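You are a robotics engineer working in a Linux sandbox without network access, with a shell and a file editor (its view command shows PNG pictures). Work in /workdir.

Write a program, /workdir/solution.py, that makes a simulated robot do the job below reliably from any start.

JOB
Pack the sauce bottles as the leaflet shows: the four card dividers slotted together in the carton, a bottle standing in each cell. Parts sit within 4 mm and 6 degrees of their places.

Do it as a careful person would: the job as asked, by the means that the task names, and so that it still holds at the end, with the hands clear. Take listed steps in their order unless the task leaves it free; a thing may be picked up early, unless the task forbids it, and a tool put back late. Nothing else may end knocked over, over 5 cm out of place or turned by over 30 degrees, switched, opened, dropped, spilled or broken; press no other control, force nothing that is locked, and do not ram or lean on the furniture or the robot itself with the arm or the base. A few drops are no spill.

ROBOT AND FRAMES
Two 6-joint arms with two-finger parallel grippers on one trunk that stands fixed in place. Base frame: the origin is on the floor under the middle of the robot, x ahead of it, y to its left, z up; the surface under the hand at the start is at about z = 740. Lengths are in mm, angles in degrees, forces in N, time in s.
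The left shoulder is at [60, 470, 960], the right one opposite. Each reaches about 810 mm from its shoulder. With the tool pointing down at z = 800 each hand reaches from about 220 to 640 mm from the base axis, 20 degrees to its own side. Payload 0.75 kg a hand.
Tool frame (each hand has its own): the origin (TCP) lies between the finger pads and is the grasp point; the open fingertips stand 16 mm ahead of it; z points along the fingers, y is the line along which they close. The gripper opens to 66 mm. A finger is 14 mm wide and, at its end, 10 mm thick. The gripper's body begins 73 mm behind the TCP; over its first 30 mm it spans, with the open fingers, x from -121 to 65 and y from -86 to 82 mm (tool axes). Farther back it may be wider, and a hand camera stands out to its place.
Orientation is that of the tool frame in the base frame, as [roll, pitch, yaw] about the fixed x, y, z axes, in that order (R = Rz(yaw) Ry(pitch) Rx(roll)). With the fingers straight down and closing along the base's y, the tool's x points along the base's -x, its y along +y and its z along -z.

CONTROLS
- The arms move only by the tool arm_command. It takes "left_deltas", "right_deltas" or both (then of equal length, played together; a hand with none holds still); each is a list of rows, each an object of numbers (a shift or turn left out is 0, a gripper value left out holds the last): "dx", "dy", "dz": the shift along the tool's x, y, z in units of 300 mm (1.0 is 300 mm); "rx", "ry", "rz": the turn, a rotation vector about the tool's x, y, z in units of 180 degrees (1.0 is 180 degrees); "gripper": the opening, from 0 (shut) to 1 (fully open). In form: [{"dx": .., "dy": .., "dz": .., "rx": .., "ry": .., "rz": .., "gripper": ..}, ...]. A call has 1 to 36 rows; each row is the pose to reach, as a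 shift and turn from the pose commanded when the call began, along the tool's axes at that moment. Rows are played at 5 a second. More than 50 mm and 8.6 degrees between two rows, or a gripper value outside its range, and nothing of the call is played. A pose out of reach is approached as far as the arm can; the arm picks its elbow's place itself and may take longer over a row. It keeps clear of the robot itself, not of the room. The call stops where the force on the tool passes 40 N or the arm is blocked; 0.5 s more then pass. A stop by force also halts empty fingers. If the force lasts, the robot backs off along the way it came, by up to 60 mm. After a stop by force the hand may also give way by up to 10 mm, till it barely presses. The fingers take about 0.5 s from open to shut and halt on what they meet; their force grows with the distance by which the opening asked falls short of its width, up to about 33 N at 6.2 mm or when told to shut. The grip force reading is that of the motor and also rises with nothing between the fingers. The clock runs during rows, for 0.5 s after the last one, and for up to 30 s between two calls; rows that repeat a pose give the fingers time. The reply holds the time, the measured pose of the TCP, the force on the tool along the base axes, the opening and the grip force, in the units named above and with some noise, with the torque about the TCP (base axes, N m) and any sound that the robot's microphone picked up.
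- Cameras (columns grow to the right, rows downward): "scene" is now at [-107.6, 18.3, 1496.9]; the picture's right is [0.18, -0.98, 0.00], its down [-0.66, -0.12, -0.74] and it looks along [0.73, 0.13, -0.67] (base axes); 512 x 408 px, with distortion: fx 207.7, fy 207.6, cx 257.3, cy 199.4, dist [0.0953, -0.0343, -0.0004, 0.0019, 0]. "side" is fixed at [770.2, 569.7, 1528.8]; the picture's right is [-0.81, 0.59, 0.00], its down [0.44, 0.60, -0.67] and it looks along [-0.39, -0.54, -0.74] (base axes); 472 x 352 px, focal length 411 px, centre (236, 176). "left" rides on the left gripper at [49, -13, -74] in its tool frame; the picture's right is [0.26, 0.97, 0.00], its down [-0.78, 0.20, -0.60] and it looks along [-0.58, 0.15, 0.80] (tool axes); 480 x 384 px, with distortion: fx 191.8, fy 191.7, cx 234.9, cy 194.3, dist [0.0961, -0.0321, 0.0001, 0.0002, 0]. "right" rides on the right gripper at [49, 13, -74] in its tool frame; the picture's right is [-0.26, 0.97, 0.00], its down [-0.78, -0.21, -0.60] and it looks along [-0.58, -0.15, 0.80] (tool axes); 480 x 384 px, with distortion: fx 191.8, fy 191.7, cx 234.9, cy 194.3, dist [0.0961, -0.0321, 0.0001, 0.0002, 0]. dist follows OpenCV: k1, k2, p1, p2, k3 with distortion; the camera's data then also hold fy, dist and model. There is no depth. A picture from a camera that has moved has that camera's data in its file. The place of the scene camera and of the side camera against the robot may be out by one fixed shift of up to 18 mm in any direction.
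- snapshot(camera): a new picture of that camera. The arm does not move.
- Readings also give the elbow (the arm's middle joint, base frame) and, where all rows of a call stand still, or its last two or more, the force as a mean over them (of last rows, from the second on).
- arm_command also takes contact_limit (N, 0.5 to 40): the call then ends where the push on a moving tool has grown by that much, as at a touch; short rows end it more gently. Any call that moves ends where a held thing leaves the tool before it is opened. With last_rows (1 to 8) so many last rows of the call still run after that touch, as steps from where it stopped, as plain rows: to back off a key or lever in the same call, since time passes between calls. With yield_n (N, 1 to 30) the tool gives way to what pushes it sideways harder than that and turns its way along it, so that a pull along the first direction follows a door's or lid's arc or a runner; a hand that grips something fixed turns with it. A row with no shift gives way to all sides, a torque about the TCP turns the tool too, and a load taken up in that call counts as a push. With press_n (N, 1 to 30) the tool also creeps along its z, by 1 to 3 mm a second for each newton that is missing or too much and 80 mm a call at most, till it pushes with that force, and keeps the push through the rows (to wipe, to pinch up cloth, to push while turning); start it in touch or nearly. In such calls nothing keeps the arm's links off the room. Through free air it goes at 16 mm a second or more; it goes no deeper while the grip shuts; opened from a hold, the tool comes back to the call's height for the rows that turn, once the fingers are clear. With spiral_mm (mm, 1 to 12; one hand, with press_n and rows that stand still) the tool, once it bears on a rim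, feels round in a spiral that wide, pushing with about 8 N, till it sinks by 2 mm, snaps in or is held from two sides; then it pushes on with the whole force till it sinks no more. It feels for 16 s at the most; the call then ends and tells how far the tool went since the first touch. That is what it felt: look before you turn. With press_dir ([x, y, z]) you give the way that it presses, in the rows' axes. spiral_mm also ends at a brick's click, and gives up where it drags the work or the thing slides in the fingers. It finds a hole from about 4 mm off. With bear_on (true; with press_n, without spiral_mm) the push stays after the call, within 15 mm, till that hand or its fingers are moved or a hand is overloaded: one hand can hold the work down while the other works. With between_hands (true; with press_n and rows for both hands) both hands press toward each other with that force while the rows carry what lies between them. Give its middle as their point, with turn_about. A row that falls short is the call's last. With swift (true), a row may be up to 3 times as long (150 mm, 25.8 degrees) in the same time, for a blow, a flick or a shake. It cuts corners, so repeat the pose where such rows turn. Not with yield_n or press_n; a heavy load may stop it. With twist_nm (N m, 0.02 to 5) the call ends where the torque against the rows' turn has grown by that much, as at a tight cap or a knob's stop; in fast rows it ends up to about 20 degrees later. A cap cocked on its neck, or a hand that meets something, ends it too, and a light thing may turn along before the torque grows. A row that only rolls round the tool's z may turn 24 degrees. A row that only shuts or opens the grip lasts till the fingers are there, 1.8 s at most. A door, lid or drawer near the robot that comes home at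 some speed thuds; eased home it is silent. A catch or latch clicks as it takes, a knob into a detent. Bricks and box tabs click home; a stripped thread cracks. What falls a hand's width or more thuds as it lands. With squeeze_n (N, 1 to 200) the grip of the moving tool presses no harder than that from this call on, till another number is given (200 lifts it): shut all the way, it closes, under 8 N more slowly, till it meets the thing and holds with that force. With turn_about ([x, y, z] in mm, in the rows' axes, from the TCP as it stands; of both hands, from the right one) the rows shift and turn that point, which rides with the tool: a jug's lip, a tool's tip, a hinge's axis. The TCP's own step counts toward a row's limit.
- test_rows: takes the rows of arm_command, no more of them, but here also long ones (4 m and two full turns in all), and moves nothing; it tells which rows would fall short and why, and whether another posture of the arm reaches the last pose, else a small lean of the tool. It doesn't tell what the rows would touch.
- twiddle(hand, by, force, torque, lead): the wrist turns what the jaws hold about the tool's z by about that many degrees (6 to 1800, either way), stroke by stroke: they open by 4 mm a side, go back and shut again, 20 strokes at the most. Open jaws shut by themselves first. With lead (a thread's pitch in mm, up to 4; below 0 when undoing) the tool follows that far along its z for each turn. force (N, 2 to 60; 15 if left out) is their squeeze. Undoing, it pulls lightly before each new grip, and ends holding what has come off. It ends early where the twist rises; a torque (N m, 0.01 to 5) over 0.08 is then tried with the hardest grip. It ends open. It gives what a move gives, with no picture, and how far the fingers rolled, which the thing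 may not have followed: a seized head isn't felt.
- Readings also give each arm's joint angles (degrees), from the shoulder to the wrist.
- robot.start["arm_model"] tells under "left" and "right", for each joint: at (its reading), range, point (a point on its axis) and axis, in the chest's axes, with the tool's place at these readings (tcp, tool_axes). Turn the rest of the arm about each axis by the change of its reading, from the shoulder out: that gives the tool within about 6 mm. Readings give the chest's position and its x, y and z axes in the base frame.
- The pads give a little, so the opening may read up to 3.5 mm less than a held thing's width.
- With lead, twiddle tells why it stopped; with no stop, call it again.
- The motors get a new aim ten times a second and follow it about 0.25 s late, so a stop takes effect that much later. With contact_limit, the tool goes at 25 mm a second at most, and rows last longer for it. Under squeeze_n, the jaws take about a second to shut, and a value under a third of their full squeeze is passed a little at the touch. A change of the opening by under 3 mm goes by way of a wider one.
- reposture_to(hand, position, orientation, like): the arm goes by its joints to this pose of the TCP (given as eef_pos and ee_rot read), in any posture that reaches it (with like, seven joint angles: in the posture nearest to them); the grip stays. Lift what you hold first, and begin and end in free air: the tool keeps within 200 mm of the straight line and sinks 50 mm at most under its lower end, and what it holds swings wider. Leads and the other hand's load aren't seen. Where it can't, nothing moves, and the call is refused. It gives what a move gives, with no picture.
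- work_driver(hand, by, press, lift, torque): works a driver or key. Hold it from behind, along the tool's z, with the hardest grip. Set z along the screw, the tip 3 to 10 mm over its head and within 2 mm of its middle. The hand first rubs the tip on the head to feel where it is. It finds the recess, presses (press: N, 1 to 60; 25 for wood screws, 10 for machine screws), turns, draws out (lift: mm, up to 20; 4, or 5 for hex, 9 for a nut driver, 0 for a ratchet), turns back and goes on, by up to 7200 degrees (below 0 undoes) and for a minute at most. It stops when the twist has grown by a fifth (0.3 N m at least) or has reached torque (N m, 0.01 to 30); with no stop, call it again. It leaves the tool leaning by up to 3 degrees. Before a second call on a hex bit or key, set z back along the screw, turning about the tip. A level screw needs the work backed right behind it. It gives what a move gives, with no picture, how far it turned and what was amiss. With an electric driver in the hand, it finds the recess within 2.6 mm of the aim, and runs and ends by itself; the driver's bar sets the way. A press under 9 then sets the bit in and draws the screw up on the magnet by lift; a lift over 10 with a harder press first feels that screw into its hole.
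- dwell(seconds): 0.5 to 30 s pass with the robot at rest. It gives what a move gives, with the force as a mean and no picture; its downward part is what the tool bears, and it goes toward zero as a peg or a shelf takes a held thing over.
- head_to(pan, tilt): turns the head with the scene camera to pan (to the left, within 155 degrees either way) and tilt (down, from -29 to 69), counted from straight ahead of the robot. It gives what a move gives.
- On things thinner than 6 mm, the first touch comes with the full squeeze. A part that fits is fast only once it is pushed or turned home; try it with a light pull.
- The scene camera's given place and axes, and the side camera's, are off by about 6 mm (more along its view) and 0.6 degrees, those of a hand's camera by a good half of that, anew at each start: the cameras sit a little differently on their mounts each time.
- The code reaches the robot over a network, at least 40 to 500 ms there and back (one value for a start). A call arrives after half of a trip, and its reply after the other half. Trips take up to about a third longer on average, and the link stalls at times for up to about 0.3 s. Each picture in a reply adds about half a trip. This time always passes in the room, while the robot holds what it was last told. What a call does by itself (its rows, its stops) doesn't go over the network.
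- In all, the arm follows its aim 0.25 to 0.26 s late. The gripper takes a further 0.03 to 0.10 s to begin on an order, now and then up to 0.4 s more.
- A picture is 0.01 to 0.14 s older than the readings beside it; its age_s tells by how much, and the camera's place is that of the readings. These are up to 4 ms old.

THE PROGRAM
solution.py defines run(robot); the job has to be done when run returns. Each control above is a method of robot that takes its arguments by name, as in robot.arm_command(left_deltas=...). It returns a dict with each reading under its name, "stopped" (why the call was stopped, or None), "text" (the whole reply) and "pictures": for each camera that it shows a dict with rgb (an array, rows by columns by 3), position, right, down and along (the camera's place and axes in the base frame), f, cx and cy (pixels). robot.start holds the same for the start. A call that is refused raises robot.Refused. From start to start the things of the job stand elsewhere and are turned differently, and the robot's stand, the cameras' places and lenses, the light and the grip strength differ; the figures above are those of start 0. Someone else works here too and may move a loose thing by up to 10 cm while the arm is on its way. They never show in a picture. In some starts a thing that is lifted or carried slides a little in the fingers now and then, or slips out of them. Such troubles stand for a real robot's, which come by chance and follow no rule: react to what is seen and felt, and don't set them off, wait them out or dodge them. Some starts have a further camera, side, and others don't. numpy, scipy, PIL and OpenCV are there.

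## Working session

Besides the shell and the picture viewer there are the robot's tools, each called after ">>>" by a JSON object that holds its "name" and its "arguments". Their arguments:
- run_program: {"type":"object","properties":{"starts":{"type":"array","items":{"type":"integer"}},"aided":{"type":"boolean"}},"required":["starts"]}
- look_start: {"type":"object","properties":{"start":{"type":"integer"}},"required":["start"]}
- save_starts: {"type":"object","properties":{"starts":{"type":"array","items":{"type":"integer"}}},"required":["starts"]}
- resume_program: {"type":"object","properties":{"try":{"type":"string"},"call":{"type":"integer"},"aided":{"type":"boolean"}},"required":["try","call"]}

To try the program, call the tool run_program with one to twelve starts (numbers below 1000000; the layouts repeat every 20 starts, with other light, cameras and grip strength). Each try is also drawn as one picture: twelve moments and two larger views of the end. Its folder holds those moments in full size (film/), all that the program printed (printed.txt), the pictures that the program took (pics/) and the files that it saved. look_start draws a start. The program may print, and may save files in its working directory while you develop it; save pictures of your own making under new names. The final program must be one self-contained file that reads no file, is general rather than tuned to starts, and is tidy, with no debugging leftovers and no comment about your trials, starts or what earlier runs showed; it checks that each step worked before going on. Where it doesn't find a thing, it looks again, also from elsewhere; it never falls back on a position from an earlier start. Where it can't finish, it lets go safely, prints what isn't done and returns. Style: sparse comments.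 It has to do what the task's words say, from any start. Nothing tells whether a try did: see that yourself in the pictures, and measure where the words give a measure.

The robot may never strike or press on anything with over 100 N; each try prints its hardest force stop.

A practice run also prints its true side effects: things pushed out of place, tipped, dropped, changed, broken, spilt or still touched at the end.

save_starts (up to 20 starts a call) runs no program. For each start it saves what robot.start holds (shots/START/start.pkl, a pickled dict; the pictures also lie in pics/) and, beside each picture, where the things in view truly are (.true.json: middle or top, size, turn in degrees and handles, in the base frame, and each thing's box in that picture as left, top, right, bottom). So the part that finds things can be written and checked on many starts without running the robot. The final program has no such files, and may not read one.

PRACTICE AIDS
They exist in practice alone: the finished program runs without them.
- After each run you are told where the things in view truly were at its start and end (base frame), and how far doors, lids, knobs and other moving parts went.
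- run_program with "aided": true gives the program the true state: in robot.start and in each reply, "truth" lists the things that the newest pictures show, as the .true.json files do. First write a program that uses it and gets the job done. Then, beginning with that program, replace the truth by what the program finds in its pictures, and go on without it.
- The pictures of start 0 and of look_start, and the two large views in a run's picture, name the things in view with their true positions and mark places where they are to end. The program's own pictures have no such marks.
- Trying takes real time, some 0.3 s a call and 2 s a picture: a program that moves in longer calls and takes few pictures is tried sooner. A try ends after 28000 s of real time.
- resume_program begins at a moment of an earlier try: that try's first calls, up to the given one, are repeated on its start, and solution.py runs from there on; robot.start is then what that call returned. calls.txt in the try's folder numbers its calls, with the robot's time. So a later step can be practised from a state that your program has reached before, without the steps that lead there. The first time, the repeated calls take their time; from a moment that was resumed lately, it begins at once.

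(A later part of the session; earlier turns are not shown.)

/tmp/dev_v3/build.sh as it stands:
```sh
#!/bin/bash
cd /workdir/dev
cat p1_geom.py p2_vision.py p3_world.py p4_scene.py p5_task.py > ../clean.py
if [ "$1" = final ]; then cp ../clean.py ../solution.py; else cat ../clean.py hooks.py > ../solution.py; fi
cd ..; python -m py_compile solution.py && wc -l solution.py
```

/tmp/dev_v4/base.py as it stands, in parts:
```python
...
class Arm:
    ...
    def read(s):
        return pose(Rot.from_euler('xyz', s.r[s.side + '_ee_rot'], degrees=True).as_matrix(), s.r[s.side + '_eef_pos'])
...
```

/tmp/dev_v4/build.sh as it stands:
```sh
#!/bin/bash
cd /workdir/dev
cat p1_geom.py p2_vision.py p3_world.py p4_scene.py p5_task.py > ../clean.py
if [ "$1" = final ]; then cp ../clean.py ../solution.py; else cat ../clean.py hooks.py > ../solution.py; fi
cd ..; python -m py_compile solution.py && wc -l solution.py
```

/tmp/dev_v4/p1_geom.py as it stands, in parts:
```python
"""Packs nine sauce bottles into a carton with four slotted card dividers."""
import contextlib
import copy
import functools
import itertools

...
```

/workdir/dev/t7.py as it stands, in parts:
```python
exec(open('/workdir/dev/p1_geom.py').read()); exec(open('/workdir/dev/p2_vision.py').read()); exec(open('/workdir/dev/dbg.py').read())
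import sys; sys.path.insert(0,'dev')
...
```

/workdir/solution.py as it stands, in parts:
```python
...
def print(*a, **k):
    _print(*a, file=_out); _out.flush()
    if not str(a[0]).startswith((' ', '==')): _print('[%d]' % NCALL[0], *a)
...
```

```bash
cd /workdir; python - <<'E'
def rep(f,a,b):
    s=open(f).read(); assert s.count(a)==1,(f,a,s.count(a)); open(f,'w').write(s.replace(a,b))
rep('dev/p1_geom.py','''"""Packs nine sauce bottles into a carton with four slotted card dividers."""''','''"""Packs nine sauce bottles into a carton with four slotted card dividers.

Models of the things are fitted to the edges in the pictures, and one Gaussian estimate holds their places together
with the arms' and the cameras' errors. Lengths are in mm, angles in degrees.
"""''')
E
dev/build.sh final; grep -n "#" solution.py | cut -c1-150; grep -n -i "truth\|open(\|pickle\|debug\|start [0-9]\|trial" solution.py; cp solution.py /tmp/final_v1.py
cat > dev/chk.py <<'E'
"""usage: chk.py <<< 'start: cx cy yaw | cards x y z yaw ; ... | bottles x y z ; ...'"""
import sys,numpy as np
for line in sys.stdin:
    if not line.strip(): continue
    name,rest=line.split(':'); box,cards,bots=[[np.array(v.split(),float) for v in p.split(';')] for p in rest.split('|')]
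    c=box[0][:2]; yaw=(box[0][2]+45)%90-45; a=np.radians(yaw); R=np.array([[np.cos(a),np.sin(a)],[-np.sin(a),np.cos(a)]])
    B=np.array([R@(b[:2]-c) for b in bots]); k=np.round(B/46); C=np.array([R@(b[:2]-c) for b in cards]); j=np.round(C/23)
    print(name,'cells',len({tuple(x) for x in k if abs(x).max()<2}),'slots',len({tuple(x) for x in j if abs(x).sum()==1}),'bottle max %.1f'%np.linalg.norm(B-46*k,axis=1).max(),'card max %.1f'%np.linalg.norm(C-23*j,axis=1).max(),'card turn',max(abs((b[2]-yaw+45)%90-45) for b in cards))
E
```

```text
1604 solution.py
172:# Colour steps across an edge, as weights on log RGB, and which of them parts two materials.
895:# The dividers' places in the rack, and the dividers' and bottles' places in the carton in the leaflet's order.
1187:    # Dividers
1285:    # The carton's site
1374:    # Bottles
1501:    # The whole job
```

>>> {"name": "run_program", "arguments": {"starts": [30003,31006,32007,33008,34009,35011,36015,37017,38019,39010]}}

```text
start 30003: the program ran to its end; ended at 444 s after 314 calls; force stops 0; side effects: none; picture: runs/030_start30003/film.png
truly, at the start (base frame, mm): bottle carton middle [443.0, 36.0, 792.0], turned 97.0 degrees; card divider middle [438.0, 271.0, 786.0], turned -102.0 degrees; card divider middle [482.0, 261.0, 786.0], turned -102.0 degrees; card divider middle [526.0, 252.0, 786.0], turned -102.0 degrees; card divider middle [570.0, 242.0, 786.0], turned -102.0 degrees; sauce bottle middle [292.0, -114.0, 788.0], turned 79.0 degrees; sauce bottle middle [473.0, -104.0, 788.0], turned -7.0 degrees; sauce bottle middle [282.0, -36.0, 788.0], turned -19.0 degrees; sauce bottle middle [317.0, 164.0, 788.0], turned -103.0 degrees; sauce bottle middle [307.0, 98.0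, 788.0], turned -174.0 degrees; sauce bottle middle [486.0, -194.0, 788.0], turned -57.0 degrees; sauce bottle middle [356.0, -248.0, 788.0], turned 16.0 degrees; sauce bottle middle [513.0, -269.0, 788.0], turned 124.0 degrees; sauce bottle middle [389.0, -117.0, 788.0], turned 87.0 degrees; divider holder middle [504.0, 256.0, 755.0], turned -102.0 degrees; barrel plug middle [484.0, 421.0, 746.0], turned -90.0 degrees
truly, at the end (base frame, mm): bottle carton middle [421.0, 41.0, 792.0], turned 98.0 degrees; card divider middle [443.0, 45.0, 784.0], turned -82.0 degrees; card divider middle [398.0, 38.0, 784.0], turned -82.0 degrees; card divider middle [418.0, 64.0, 784.0], turned 7.0 degrees; card divider middle [424.0, 18.0, 784.0], turned 8.0 degrees; sauce bottle middle [414.0, 89.0, 792.0], turned 61.0 degrees; sauce bottle middle [368.0, 80.0, 792.0], turned -8.0 degrees; sauce bottle middle [420.0, 41.0, 792.0], turned -26.0 degrees; sauce bottle middle [458.0, 92.0, 792.0], turned -105.0 degrees; sauce bottle middle [466.0, 47.0, 792.0], turned -157.0 degrees; sauce bottle middle [374.0, 35.0, 792.0], turned -51.0 degrees; sauce bottle middle [474.0, 0.0, 792.0], turned 29.0 degrees; sauce bottle middle [382.0, -11.0, 792.0], turned -165.0 degrees; sauce bottle middle [427.0, -5.0, 792.0], turned 112.0 degrees; lock lead middle [368.0, 444.0, 743.0]; lock lead middle [368.0, 540.0, 743.0]
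Trouble: the carton isn't where it was.
Done: four dividers and nine bottles are in the carton.

start 31006: the program ran to its end; ended at 466 s after 327 calls; force stops 0; side effects: none; picture: runs/030_start31006/film.png
truly, at the start (base frame, mm): bottle carton middle [417.0, 15.0, 792.0], turned -79.0 degrees; card divider middle [336.0, 201.0, 786.0], turned -82.0 degrees; card divider middle [380.0, 206.0, 786.0], turned -82.0 degrees; card divider middle [425.0, 212.0, 786.0], turned -82.0 degrees; card divider middle [469.0, 218.0, 786.0], turned -82.0 degrees; sauce bottle middle [414.0, -162.0, 788.0], turned 97.0 degrees; sauce bottle middle [391.0, -256.0, 788.0], turned 144.0 degrees; sauce bottle middle [477.0, -340.0, 788.0], turned -92.0 degrees; sauce bottle middle [538.0, -286.0, 788.0], turned -111.0 degrees; sauce bottle middle [330.0, -359.0, 788.0], turned -174.0 degrees; sauce bottle middle [561.0, -134.0, 788.0], turned -96.0 degrees; sauce bottle middle [346.0, -155.0, 788.0], turned -180.0 degrees; sauce bottle middle [280.0, -215.0, 788.0], turned 40.0 degrees; sauce bottle middle [484.0, -191.0, 788.0], turned 40.0 degrees; divider holder middle [402.0, 209.0, 755.0], turned -82.0 degrees
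truly, at the end (base frame, mm): bottle carton middle [415.0, 14.0, 792.0], turned -79.0 degrees; card divider middle [438.0, 18.0, 784.0], turned -79.0 degrees; card divider middle [393.0, 9.0, 784.0], turned -79.0 degrees; card divider middle [411.0, 36.0, 784.0], turned 11.0 degrees; card divider middle [420.0, -9.0, 784.0], turned 11.0 degrees; sauce bottle middle [415.0, 14.0, 792.0], turned 110.0 degrees; sauce bottle middle [426.0, -30.0, 792.0], turned -159.0 degrees; sauce bottle middle [379.0, -41.0, 792.0], turned -120.0 degrees; sauce bottle middle [361.0, 49.0, 792.0], turned -94.0 degrees; sauce bottle middle [460.0, 21.0, 792.0], turned -145.0 degrees; sauce bottle middle [451.0, 65.0, 792.0], turned -76.0 degrees; sauce bottle middle [406.0, 58.0, 792.0], turned -170.0 degrees; sauce bottle middle [469.0, -23.0, 792.0], turned 59.0 degrees; sauce bottle middle [369.0, 3.0, 792.0], turned 43.0 degrees; lock lead middle [368.0, 394.0, 743.0]; lock lead middle [368.0, 490.0, 743.0]
Done: four dividers and nine bottles are in the carton.

start 32007: the program ran to its end; ended at 645 s after 338 calls; force stops 0; side effects: none; picture: runs/030_start32007/film.png
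truly, at the start (base frame, mm): bottle carton middle [461.0, 49.0, 792.0], turned -90.0 degrees; card divider middle [377.0, 216.0, 786.0], turned -65.0 degrees; card divider middle [418.0, 235.0, 786.0], turned -65.0 degrees; card divider middle [459.0, 254.0, 786.0], turned -65.0 degrees; card divider middle [500.0, 273.0, 786.0], turned -65.0 degrees; sauce bottle middle [304.0, -98.0, 788.0], turned -155.0 degrees; sauce bottle middle [346.0, -265.0, 788.0], turned -116.0 degrees; sauce bottle middle [492.0, -229.0, 788.0], turned 95.0 degrees; sauce bottle middle [284.0, -24.0, 788.0], turned 2.0 degrees; sauce bottle middle [553.0, -114.0, 788.0], turned 164.0 degrees; sauce bottle middle [298.0, -199.0, 788.0], turned 18.0 degrees; sauce bottle middle [303.0, 53.0, 788.0], turned -168.0 degrees; sauce bottle middle [578.0, 79.0, 788.0], turned -8.0 degrees; sauce bottle middle [420.0, -141.0, 788.0], turned -21.0 degrees; divider holder middle [438.0, 244.0, 755.0], turned -65.0 degrees; lock lead middle [368.0, 444.0, 743.0]
truly, at the end (base frame, mm): bottle carton middle [461.0, 47.0, 792.0], turned -90.0 degrees; card divider middle [484.0, 46.0, 784.0], turned -90.0 degrees; card divider middle [438.0, 47.0, 784.0], turned -90.0 degrees; card divider middle [461.0, 70.0, 784.0], turned 0.0 degrees; card divider middle [462.0, 24.0, 784.0], turned 0.0 degrees; sauce bottle middle [506.0, 46.0, 792.0], turned -132.0 degrees; sauce bottle middle [461.0, 1.0, 792.0], turned -82.0 degrees; sauce bottle middle [460.0, 46.0, 792.0], turned 118.0 degrees; sauce bottle middle [508.0, 93.0, 792.0], turned 5.0 degrees; sauce bottle middle [414.0, 47.0, 792.0], turned 163.0 degrees; sauce bottle middle [415.0, 1.0, 792.0], turned 63.0 degrees; sauce bottle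 middle [463.0, 92.0, 792.0], turned -173.0 degrees; sauce bottle middle [416.0, 94.0, 792.0], turned -98.0 degrees; sauce bottle middle [507.0, 0.0, 792.0], turned 2.0 degrees; lock lead middle [368.0, 444.0, 743.0]; lock lead middle [368.0, 540.0, 743.0]
Trouble: the bottle has slipped out of the fingers.
Trouble: the right arm stopped: the held thing left the tool.
Done: four dividers and nine bottles are in the carton.

start 33008: the program ran to its end; ended at 629 s after 332 calls; force stops 0; side effects: none; picture: runs/030_start33008/film.png
truly, at the start (base frame, mm): bottle carton middle [477.0, 13.0, 792.0], turned 89.0 degrees; card divider middle [287.0, 209.0, 786.0], turned -84.0 degrees; card divider middle [331.0, 214.0, 786.0], turned -84.0 degrees; card divider middle [376.0, 219.0, 786.0], turned -84.0 degrees; card divider middle [421.0, 224.0, 786.0], turned -84.0 degrees; sauce bottle middle [440.0, -124.0, 788.0], turned 161.0 degrees; sauce bottle middle [340.0, -197.0, 788.0], turned -172.0 degrees; sauce bottle middle [349.0, -45.0, 788.0], turned -2.0 degrees; sauce bottle middle [639.0, -312.0, 788.0], turned -93.0 degrees; sauce bottle middle [299.0, 23.0, 788.0], turned 165.0 degrees; sauce bottle middle [559.0, -144.0, 788.0], turned 149.0 degrees; sauce bottle middle [542.0, -235.0, 788.0], turned -6.0 degrees; sauce bottle middle [367.0, -290.0, 788.0], turned 143.0 degrees; sauce bottle middle [290.0, -103.0, 788.0], turned -105.0 degrees; divider holder middle [354.0, 216.0, 755.0], turned -84.0 degrees; lock lead middle [368.0, 394.0, 743.0]
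truly, at the end (base frame, mm): bottle carton middle [476.0, 11.0, 792.0], turned 90.0 degrees; card divider middle [499.0, 12.0, 784.0], turned -90.0 degrees; card divider middle [452.0, 12.0, 784.0], turned -90.0 degrees; card divider middle [476.0, 35.0, 784.0], turned 0.0 degrees; card divider middle [476.0, -11.0, 784.0], turned 0.0 degrees; sauce bottle middle [522.0, -34.0, 792.0], turned -179.0 degrees; sauce bottle middle [476.0, -34.0, 792.0], turned -151.0 degrees; sauce bottle middle [521.0, 57.0, 792.0], turned -22.0 degrees; sauce bottle middle [429.0, -35.0, 792.0], turned -18.0 degrees; sauce bottle middle [429.0, 58.0, 792.0], turned -121.0 degrees; sauce bottle middle [428.0, 14.0, 792.0], turned 148.0 degrees; sauce bottle middle [523.0, 11.0, 792.0], turned 14.0 degrees; sauce bottle middle [476.0, 13.0, 792.0], turned 162.0 degrees; sauce bottle middle [476.0, 57.0, 792.0], turned -102.0 degrees; lock lead middle [368.0, 394.0, 743.0]; lock lead middle [368.0, 490.0, 743.0]
Done: four dividers and nine bottles are in the carton.

start 34009: the program ran to its end; ended at 491 s after 312 calls; force stops 0; side effects: none; picture: runs/030_start34009/film.png
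truly, at the start (base frame, mm): bottle carton middle [412.0, 97.0, 792.0], turned -92.0 degrees; card divider middle [422.0, 336.0, 786.0], turned -99.0 degrees; card divider middle [467.0, 329.0, 786.0], turned -99.0 degrees; card divider middle [511.0, 322.0, 786.0], turned -99.0 degrees; card divider middle [556.0, 315.0, 786.0], turned -99.0 degrees; sauce bottle middle [587.0, -191.0, 788.0], turned -98.0 degrees; sauce bottle middle [364.0, -212.0, 788.0], turned 147.0 degrees; sauce bottle middle [487.0, -237.0, 788.0], turned 22.0 degrees; sauce bottle middle [313.0, -149.0, 788.0], turned -92.0 degrees; sauce bottle middle [286.0, 61.0, 788.0], turned 68.0 degrees; sauce bottle middle [445.0, -72.0, 788.0], turned -167.0 degrees; sauce bottle middle [576.0, -61.0, 788.0], turned -16.0 degrees; sauce bottle middle [511.0, -81.0, 788.0], turned -136.0 degrees; sauce bottle middle [567.0, 90.0, 788.0], turned 121.0 degrees; divider holder middle [489.0, 325.0, 755.0], turned -99.0 degrees; lock lead middle [368.0, 494.0, 743.0]
truly, at the end (base frame, mm): bottle carton middle [414.0, 98.0, 792.0], turned -92.0 degrees; card divider middle [436.0, 97.0, 784.0], turned -92.0 degrees; card divider middle [391.0, 98.0, 784.0], turned -92.0 degrees; card divider middle [414.0, 120.0, 784.0], turned -2.0 degrees; card divider middle [413.0, 74.0, 784.0], turned -2.0 degrees; sauce bottle middle [368.0, 52.0, 792.0], turned -26.0 degrees; sauce bottle middle [413.0, 51.0, 792.0], turned -177.0 degrees; sauce bottle middle [413.0, 96.0, 792.0], turned 52.0 degrees; sauce bottle middle [369.0, 145.0, 792.0], turned -131.0 degrees; sauce bottle middle [459.0, 142.0, 792.0], turned 49.0 degrees; sauce bottle middle [415.0, 143.0, 792.0], turned 165.0 degrees; sauce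 bottle middle [367.0, 97.0, 792.0], turned 27.0 degrees; sauce bottle middle [459.0, 50.0, 792.0], turned -104.0 degrees; sauce bottle middle [457.0, 97.0, 792.0], turned 115.0 degrees; lock lead middle [368.0, 494.0, 743.0]; divider holder middle [485.0, 326.0, 755.0], turned -99.0 degrees
Done: four dividers and nine bottles are in the carton.

start 35011: the program ran to its end; ended at 654 s after 411 calls; force stops 0; side effects: none; picture: runs/030_start35011/film.png
truly, at the start (base frame, mm): bottle carton middle [504.0, -94.0, 792.0], turned -90.0 degrees; card divider middle [442.0, 148.0, 786.0], turned -103.0 degrees; card divider middle [485.0, 139.0, 786.0], turned -103.0 degrees; card divider middle [529.0, 129.0, 786.0], turned -103.0 degrees; card divider middle [573.0, 119.0, 786.0], turned -103.0 degrees; sauce bottle middle [344.0, 61.0, 788.0], turned -167.0 degrees; sauce bottle middle [356.0, -63.0, 788.0], turned -35.0 degrees; sauce bottle middle [427.0, -341.0, 788.0], turned -159.0 degrees; sauce bottle middle [504.0, -384.0, 788.0], turned 17.0 degrees; sauce bottle middle [619.0, -337.0, 788.0], turned 155.0 degrees; sauce bottle middle [343.0, -173.0, 788.0], turned -35.0 degrees; sauce bottle middle [522.0, -249.0, 788.0], turned -45.0 degrees; sauce bottle middle [342.0, -275.0, 788.0], turned 6.0 degrees; sauce bottle middle [627.0, -141.0, 788.0], turned 80.0 degrees; divider holder middle [507.0, 134.0, 755.0], turned -103.0 degrees; lock lead middle [418.0, 344.0, 743.0]
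truly, at the end (base frame, mm): bottle carton middle [408.0, -22.0, 792.0], turned -101.0 degrees; card divider middle [431.0, -26.0, 784.0], turned -101.0 degrees; card divider middle [385.0, -18.0, 784.0], turned -101.0 degrees; card divider middle [412.0, 0.0, 784.0], turned -11.0 degrees; card divider middle [404.0, -45.0, 784.0], turned -11.0 degrees; sauce bottle middle [400.0, -68.0, 792.0], turned -179.0 degrees; sauce bottle middle [455.0, -32.0, 792.0], turned -63.0 degrees; sauce bottle middle [418.0, 22.0, 792.0], turned -144.0 degrees; sauce bottle middle [355.0, -57.0, 792.0], turned 101.0 degrees; sauce bottle middle [363.0, -14.0, 792.0], turned -103.0 degrees; sauce bottle middle [409.0, -23.0, 792.0], turned -49.0 degrees; sauce bottle middle [372.0, 31.0, 792.0], turned 47.0 degrees; sauce bottle middle [446.0, -76.0, 792.0], turned 37.0 degrees; sauce bottle middle [463.0, 15.0, 792.0], turned 80.0 degrees; lock lead middle [418.0, 344.0, 743.0]; lock lead middle [418.0, 440.0, 743.0]
Done: four dividers and nine bottles are in the carton.

start 36015: the program ran to its end; ended at 442 s after 329 calls; force stops 0; side effects: none; picture: runs/030_start36015/film.png
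truly, at the start (base frame, mm): 
truly, at the end (base frame, mm): bottle carton middle [408.0, 51.0, 792.0], turned -97.0 degrees; card divider middle [430.0, 47.0, 784.0], turned -97.0 degrees; card divider middle [384.0, 53.0, 784.0], turned -97.0 degrees; card divider middle [410.0, 73.0, 784.0], turned -7.0 degrees; card divider middle [404.0, 27.0, 784.0], turned -7.0 degrees; sauce bottle middle [458.0, 89.0, 792.0], turned -155.0 degrees; sauce bottle middle [412.0, 95.0, 792.0], turned 19.0 degrees; sauce bottle middle [452.0, 46.0, 792.0], turned -174.0 degrees; sauce bottle middle [363.0, 57.0, 792.0], turned 136.0 degrees; sauce bottle middle [446.0, -1.0, 792.0], turned -89.0 degrees; sauce bottle middle [368.0, 102.0, 792.0], turned 77.0 degrees; sauce bottle middle [401.0, 4.0, 792.0], turned -175.0 degrees; sauce bottle middle [407.0, 50.0, 792.0], turned 91.0 degrees; sauce bottle middle [357.0, 9.0, 792.0], turned -14.0 degrees; lock lead middle [368.0, 444.0, 743.0]; lock lead middle [368.0, 540.0, 743.0]
Done: four dividers and nine bottles are in the carton.

start 37017: the program ran to its end; ended at 504 s after 327 calls; force stops 0; side effects: none; picture: runs/030_start37017/film.png
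truly, at the start (base frame, mm): 
truly, at the end (base frame, mm): bottle carton middle [428.0, 2.0, 792.0], turned -95.0 degrees; card divider middle [452.0, 0.0, 784.0], turned -94.0 degrees; card divider middle [406.0, 4.0, 784.0], turned -95.0 degrees; card divider middle [431.0, 25.0, 784.0], turned -4.0 degrees; card divider middle [427.0, -21.0, 784.0], turned -4.0 degrees; sauce bottle middle [387.0, 51.0, 792.0], turned 113.0 degrees; sauce bottle middle [426.0, -44.0, 792.0], turned -73.0 degrees; sauce bottle middle [474.0, -2.0, 792.0], turned 68.0 degrees; sauce bottle middle [430.0, 1.0, 792.0], turned -156.0 degrees; sauce bottle middle [470.0, -49.0, 792.0], turned -57.0 degrees; sauce bottle middle [384.0, 5.0, 792.0], turned -117.0 degrees; sauce bottle middle [477.0, 44.0, 792.0], turned -96.0 degrees; sauce bottle middle [381.0, -41.0, 792.0], turned -146.0 degrees; sauce bottle middle [434.0, 47.0, 792.0], turned -168.0 degrees; lock lead middle [368.0, 444.0, 743.0]; lock lead middle [368.0, 540.0, 743.0]
Done: four dividers and nine bottles are in the carton.

start 38019: the program ran to its end; ended at 586 s after 397 calls; force stops 0; side effects: none; picture: runs/030_start38019/film.png
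truly, at the start (base frame, mm): bottle carton middle [436.0, -56.0, 792.0], turned -83.0 degrees; card divider middle [283.0, 138.0, 786.0], turned -90.0 degrees; card divider middle [328.0, 138.0, 786.0], turned -90.0 degrees; card divider middle [373.0, 137.0, 786.0], turned -90.0 degrees; card divider middle [418.0, 137.0, 786.0], turned -90.0 degrees; sauce bottle middle [579.0, -175.0, 788.0], turned 110.0 degrees; sauce bottle middle [314.0, -345.0, 788.0], turned 79.0 degrees; sauce bottle middle [307.0, 26.0, 788.0], turned -169.0 degrees; sauce bottle middle [351.0, -197.0, 788.0], turned 94.0 degrees; sauce bottle middle [583.0, -107.0, 788.0], turned 140.0 degrees; sauce bottle middle [466.0, -323.0, 788.0], turned -147.0 degrees; sauce bottle middle [293.0, -60.0, 788.0], turned 41.0 degrees; sauce bottle middle [484.0, -243.0, 788.0], turned -71.0 degrees; sauce bottle middle [581.0, -386.0, 788.0], turned -128.0 degrees; divider holder middle [351.0, 138.0, 755.0], turned -90.0 degrees
truly, at the end (base frame, mm): bottle carton middle [374.0, -32.0, 792.0], turned -95.0 degrees; card divider middle [397.0, -34.0, 784.0], turned -95.0 degrees; card divider middle [351.0, -30.0, 784.0], turned -95.0 degrees; card divider middle [375.0, -9.0, 784.0], turned -5.0 degrees; card divider middle [372.0, -55.0, 784.0], turned -5.0 degrees; sauce bottle middle [333.0, 18.0, 792.0], turned -160.0 degrees; sauce bottle middle [418.0, -36.0, 792.0], turned 103.0 degrees; sauce bottle middle [417.0, -81.0, 792.0], turned -165.0 degrees; sauce bottle middle [376.0, 14.0, 792.0], turned 88.0 degrees; sauce bottle middle [325.0, -75.0, 792.0], turned -158.0 degrees; sauce bottle middle [373.0, -32.0, 792.0], turned -133.0 degrees; sauce bottle middle [424.0, 10.0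, 792.0], turned 30.0 degrees; sauce bottle middle [372.0, -78.0, 792.0], turned -28.0 degrees; sauce bottle middle [330.0, -27.0, 792.0], turned -19.0 degrees; lock lead middle [368.0, 344.0, 743.0]; lock lead middle [368.0, 440.0, 743.0]
Done: four dividers and nine bottles are in the carton.

start 39010: the program ran to its end; ended at 538 s after 316 calls; force stops 0; side effects: none; picture: runs/030_start39010/film.png
truly, at the start (base frame, mm): 
truly, at the end (base frame, mm): bottle carton middle [378.0, 42.0, 792.0], turned 88.0 degrees; card divider middle [402.0, 42.0, 784.0], turned -92.0 degrees; card divider middle [355.0, 44.0, 784.0], turned -92.0 degrees; card divider middle [380.0, 65.0, 784.0], turned -2.0 degrees; card divider middle [378.0, 19.0, 784.0], turned -2.0 degrees; sauce bottle middle [425.0, 41.0, 792.0], turned -5.0 degrees; sauce bottle middle [335.0, 89.0, 792.0], turned 135.0 degrees; sauce bottle middle [377.0, -4.0, 792.0], turned -37.0 degrees; sauce bottle middle [424.0, 88.0, 792.0], turned -141.0 degrees; sauce bottle middle [423.0, -5.0, 792.0], turned 69.0 degrees; sauce bottle middle [333.0, -3.0, 792.0], turned -128.0 degrees; sauce bottle middle [378.0, 42.0, 792.0], turned 52.0 degrees; sauce bottle middle [333.0, 43.0, 792.0], turned 84.0 degrees; sauce bottle middle [381.0, 88.0, 792.0], turned -73.0 degrees; lock lead middle [368.0, 394.0, 743.0]; lock lead middle [368.0, 490.0, 743.0]
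Done: four dividers and nine bottles are in the carton.
```

```bash
cd /workdir && cmp solution.py /tmp/final_v1.py && echo same && cat dev/chk.py && python dev/chk.py <<'EOF'
30003: 421 41 98 | 443 45 -82; 398 38 -82; 418 64 7; 424 18 8 | 414 89; 368 80; 420 41; 458 92; 466 47; 374 35; 474 0; 382 -11; 427 -5
31006: 415 14 -79 | 438 18 -79; 393 9 -79; 411 36 11; 420 -9 11 | 415 14; 426 -30; 379 -41; 361 49; 460 21; 451 65; 406 58; 469 -23; 369 3
32007: 461 47 -90 | 484 46 -90; 438 47 -90; 461 70 0; 462 24 0 | 506 46; 461 1; 460 46; 508 93; 414 47; 415 1; 463 92; 416 94; 507 0
33008: 476 11 90 | 499 12 -90; 452 12 -90; 476 35 0; 476 -11 0 | 522 -34; 476 -34; 521 57; 429 -35; 429 58; 428 14; 523 11; 476 13; 476 57
34009: 414 98 -92 | 436 97 -92; 391 98 -92; 414 120 -2; 413 74 -2 | 368 52; 413 51; 413 96; 369 145; 459 142; 415 143; 367 97; 459 50; 457 97
35011: 408 -22 -101 | 431 -26 -101; 385 -18 -101; 412 0 -11; 404 -45 -11 | 400 -68; 455 -32; 418 22; 355 -57; 363 -14; 409 -23; 372 31; 446 -76; 463 15
36015: 408 51 -97 | 430 47 -97; 384 53 -97; 410 73 -7; 404 27 -7 | 458 89; 412 95; 452 46; 363 57; 446 -1; 368 102; 401 4; 407 50; 357 9
37017: 428 2 -95 | 452 0 -94; 406 4 -95; 431 25 -4; 427 -21 -4 | 387 51; 426 -44; 474 -2; 430 1; 470 -49; 384 5; 477 44; 381 -41; 434 47
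38019: 374 -32 -95 | 397 -34 -95; 351 -30 -95; 375 -9 -5; 372 -55 -5 | 333 18; 418 -36; 417 -81; 376 14; 325 -75; 373 -32; 424 10; 372 -78; 330 -27
39010: 378 42 88 | 402 42 -92; 355 44 -92; 380 65 -2; 378 19 -2 | 425 41; 335 89; 377 -4; 424 88; 423 -5; 333 -3; 378 42; 333 43; 381 88
EOF
ls -d runs/030*; ls runs/030_start30003
```

```text
same
"""usage: chk.py <<< 'start: cx cy yaw | cards x y z yaw ; ... | bottles x y z ; ...'"""
import sys,numpy as np
for line in sys.stdin:
    if not line.strip(): continue
    name,rest=line.split(':'); box,cards,bots=[[np.array(v.split(),float) for v in p.split(';')] for p in rest.split('|')]
    c=box[0][:2]; yaw=(box[0][2]+45)%90-45; a=np.radians(yaw); R=np.array([[np.cos(a),np.sin(a)],[-np.sin(a),np.cos(a)]])
    B=np.array([R@(b[:2]-c) for b in bots]); k=np.round(B/46); C=np.array([R@(b[:2]-c) for b in cards]); j=np.round(C/23)
    print(name,'cells',len({tuple(x) for x in k if abs(x).max()<2}),'slots',len({tuple(x) for x in j if abs(x).sum()==1}),'bottle max %.1f'%np.linalg.norm(B-46*k,axis=1).max(),'card max %.1f'%np.linalg.norm(C-23*j,axis=1).max(),'card turn',max(abs((b[2]-yaw+45)%90-45) for b in cards))
30003 cells 9 slots 4 bottle max 2.5 card max 1.1 card turn 1.0
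31006 cells 9 slots 4 bottle max 3.0 card max 0.8 card turn 0.0
32007 cells 9 slots 4 bottle max 2.2 card max 1.0 card turn 0.0
33008 cells 9 slots 4 bottle max 3.6 card max 1.4 card turn 0.0
34009 cells 9 slots 4 bottle max 3.0 card max 1.3 card turn 0.0
35011 cells 9 slots 4 bottle max 2.2 card max 0.7 card turn 0.0
36015 cells 9 slots 4 bottle max 2.4 card max 1.7 card turn 0.0
37017 cells 9 slots 4 bottle max 3.1 card max 1.1 card turn 1.0
38019 cells 9 slots 4 bottle max 2.1 card max 1.0 card turn 0.0
39010 cells 9 slots 4 bottle max 2.7 card max 1.3 card turn 0.0
runs/030_start30003
runs/030_start31006
runs/030_start32007
runs/030_start33008
runs/030_start34009
runs/030_start35011
runs/030_start36015
runs/030_start37017
runs/030_start38019
runs/030_start39010
calls.txt
film
film.png
pics
printed.txt
solution.py
```

```bash
cd /workdir && cat runs/030_start30003/printed.txt; echo ------; cat runs/030_start32007/printed.txt; echo -----; cat runs/030_start35011/printed.txt; echo ----; cat runs/030_start38019/printed.txt
```

```text
Trouble: the carton isn't where it was.
Done: four dividers and nine bottles are in the carton.
------
Trouble: the bottle has slipped out of the fingers.
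Trouble: the right arm stopped: the held thing left the tool.
Done: four dividers and nine bottles are in the carton.
-----
Done: four dividers and nine bottles are in the carton.
----
Done: four dividers and nine bottles are in the carton.
```

View /workdir/runs/030_start35011/film.png

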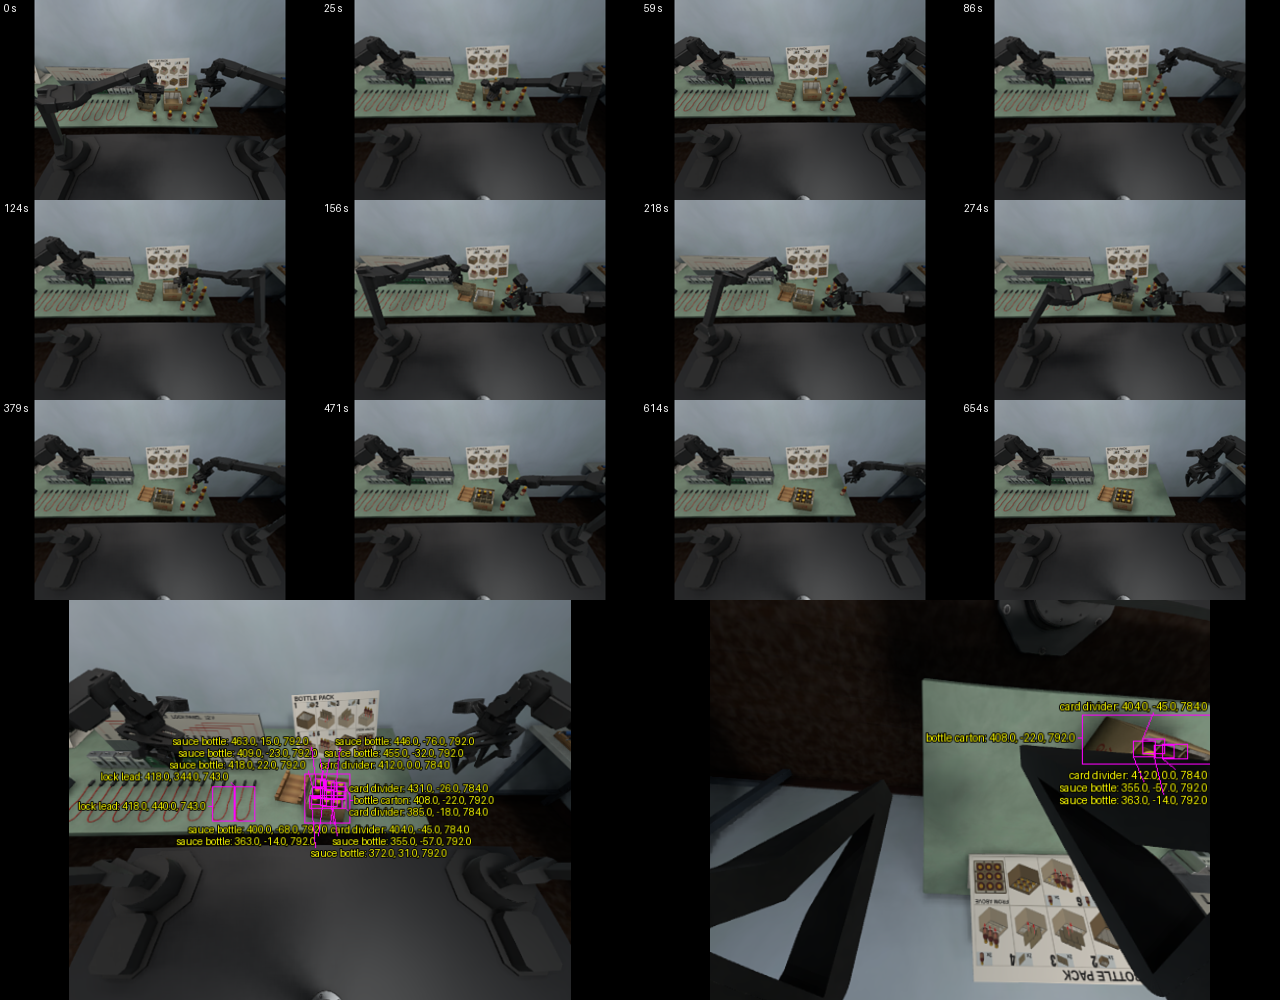

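View /workdir/runs/030_start30003/film.png

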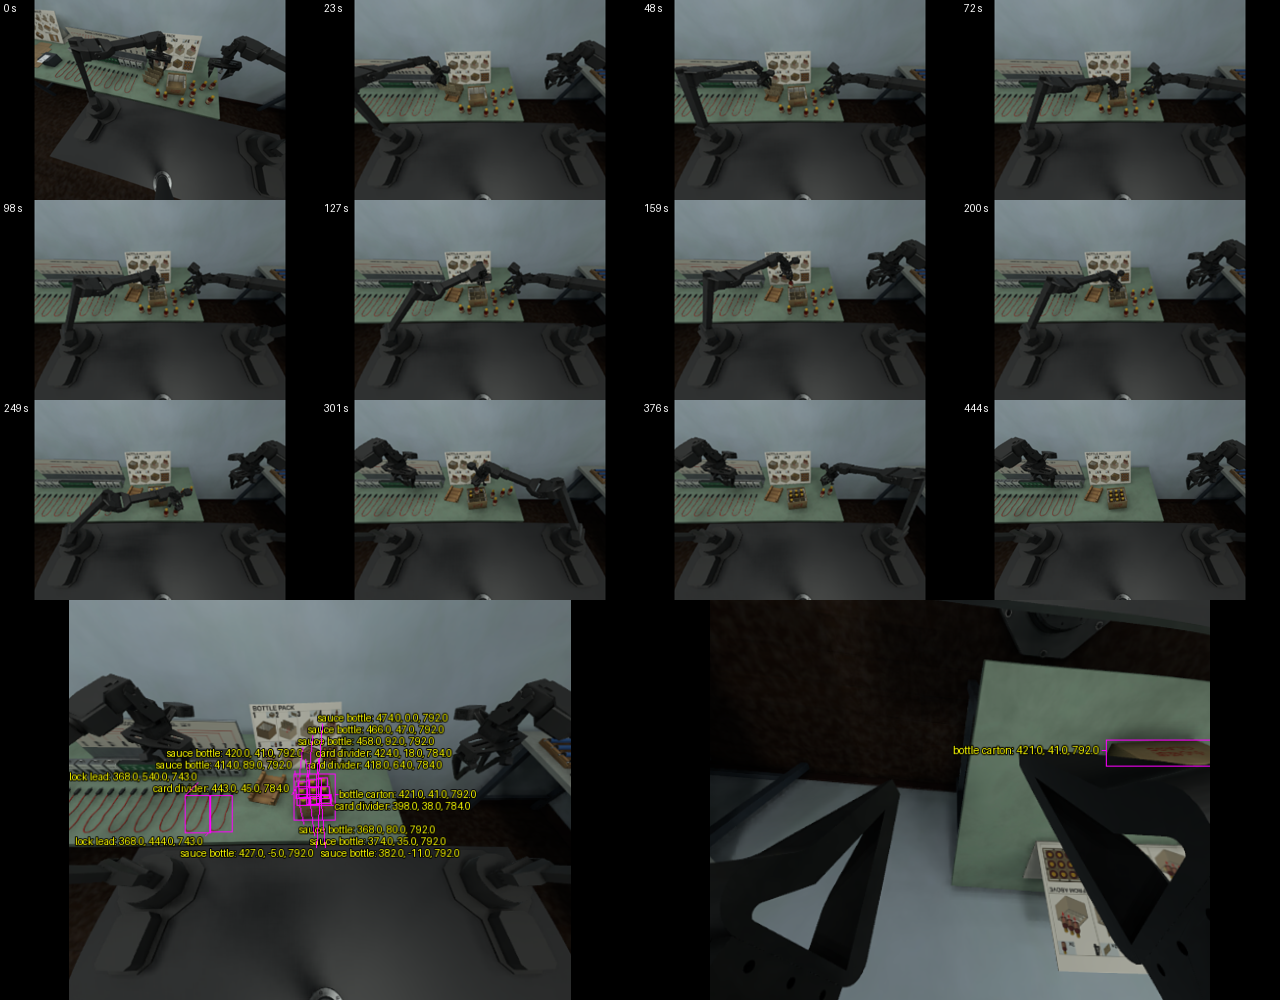

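View /workdir/runs/030_start32007/film.png

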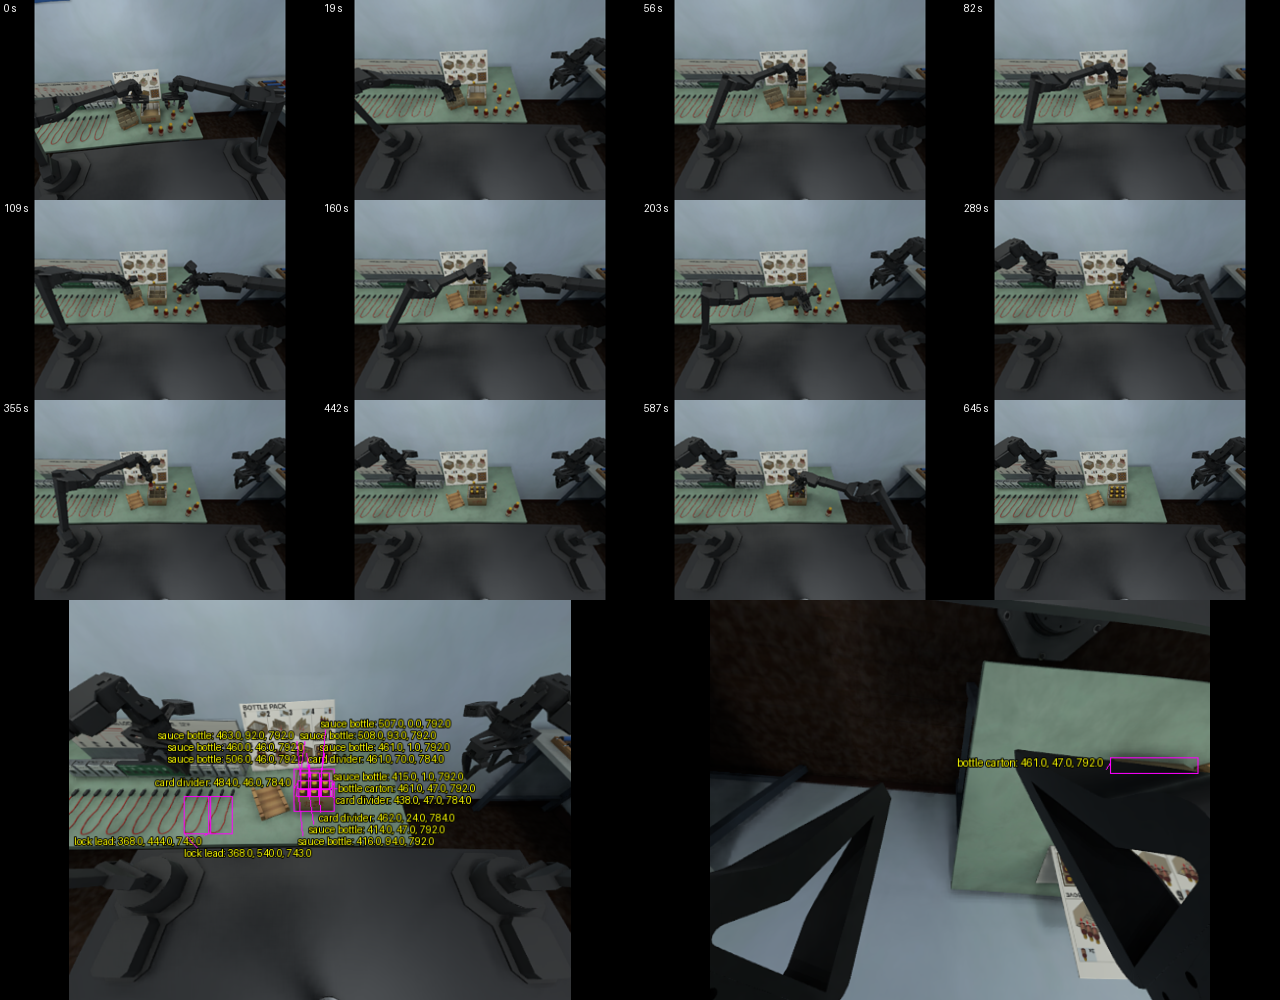

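```bash
cd /workdir && sed -n 1,70p runs/030_start30003/calls.txt | cut -c1-220; ls runs/030_start30003/pics | head -80
```

```text
1 1.8 s reposture_to
2 3.3 s reposture_to
3 4.5 s head_to
4 4.6 s snapshot
5 12.0 s arm_command
6 12.1 s snapshot
7 14.6 s arm_command
8 14.7 s snapshot
9 16.3 s arm_command
10 16.4 s snapshot
11 18.2 s arm_command
12 19.4 s arm_command
13 21.1 s arm_command
14 23.3 s arm_command
15 26.2 s arm_command
16 29.6 s arm_command
17 29.7 s snapshot
18 30.3 s snapshot
19 32.1 s arm_command
20 33.4 s arm_command
21 33.5 s snapshot
22 33.9 s snapshot
23 35.8 s arm_command
24 37.2 s arm_command
25 38.4 s arm_command
26 39.9 s arm_command
27 40.9 s arm_command
28 41.9 s arm_command
29 43.7 s arm_command
30 44.5 s arm_command
31 44.6 s snapshot
32 47.8 s arm_command
33 47.9 s snapshot
34 49.7 s arm_command
35 49.8 s snapshot
36 51.6 s arm_command
37 52.8 s arm_command
38 54.5 s arm_command
39 56.7 s arm_command
40 60.2 s arm_command
41 60.2 s snapshot
42 61.0 s snapshot
43 62.8 s arm_command
44 64.0 s arm_command
45 64.1 s snapshot
46 64.6 s snapshot
47 66.5 s arm_command
48 68.0 s arm_command
49 69.2 s arm_command
50 70.6 s arm_command
51 71.7 s arm_command
52 72.7 s arm_command
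53 74.5 s arm_command
54 74.7 s snapshot
55 76.3 s arm_command
56 79.2 s arm_command
57 79.3 s snapshot
58 80.8 s arm_command
59 81.0 s snapshot
60 82.7 s arm_command
61 83.9 s arm_command
62 85.5 s arm_command
63 87.8 s arm_command
64 92.4 s arm_command
65 92.5 s snapshot
66 93.2 s snapshot
67 94.7 s arm_command
68 96.1 s arm_command
69 96.2 s snapshot
70 96.6 s snapshot
000_left.json
000_left.png
000_right.json
000_right.png
000_scene.json
000_scene.png
000_side.json
000_side.png
004_scene.json
004_scene.png
007_left.json
007_left.png
009_left.json
009_left.png
011_left.json
011_left.png
021_left.json
021_left.png
022_right.json
022_right.png
025_left.json
025_left.png
026_right.json
026_right.png
037_right.json
037_right.png
040_left.json
040_left.png
042_left.json
042_left.png
050_left.json
050_left.png
051_right.json
051_right.png
054_left.json
054_left.png
055_right.json
055_right.png
065_right.json
065_right.png
069_left.json
069_left.png
071_left.json
071_left.png
079_left.json
079_left.png
080_right.json
080_right.png
083_left.json
083_left.png
084_right.json
084_right.png
096_right.json
096_right.png
099_left.json
099_left.png
101_left.json
101_left.png
109_left.json
109_left.png
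110_right.json
110_right.png
113_left.json
113_left.png
114_right.json
114_right.png
125_right.json
125_right.png
128_left.json
128_left.png
131_left.json
131_left.png
138_left.json
138_left.png
143_left.json
143_left.png
151_left.json
151_left.png
153_left.json
153_left.png
```

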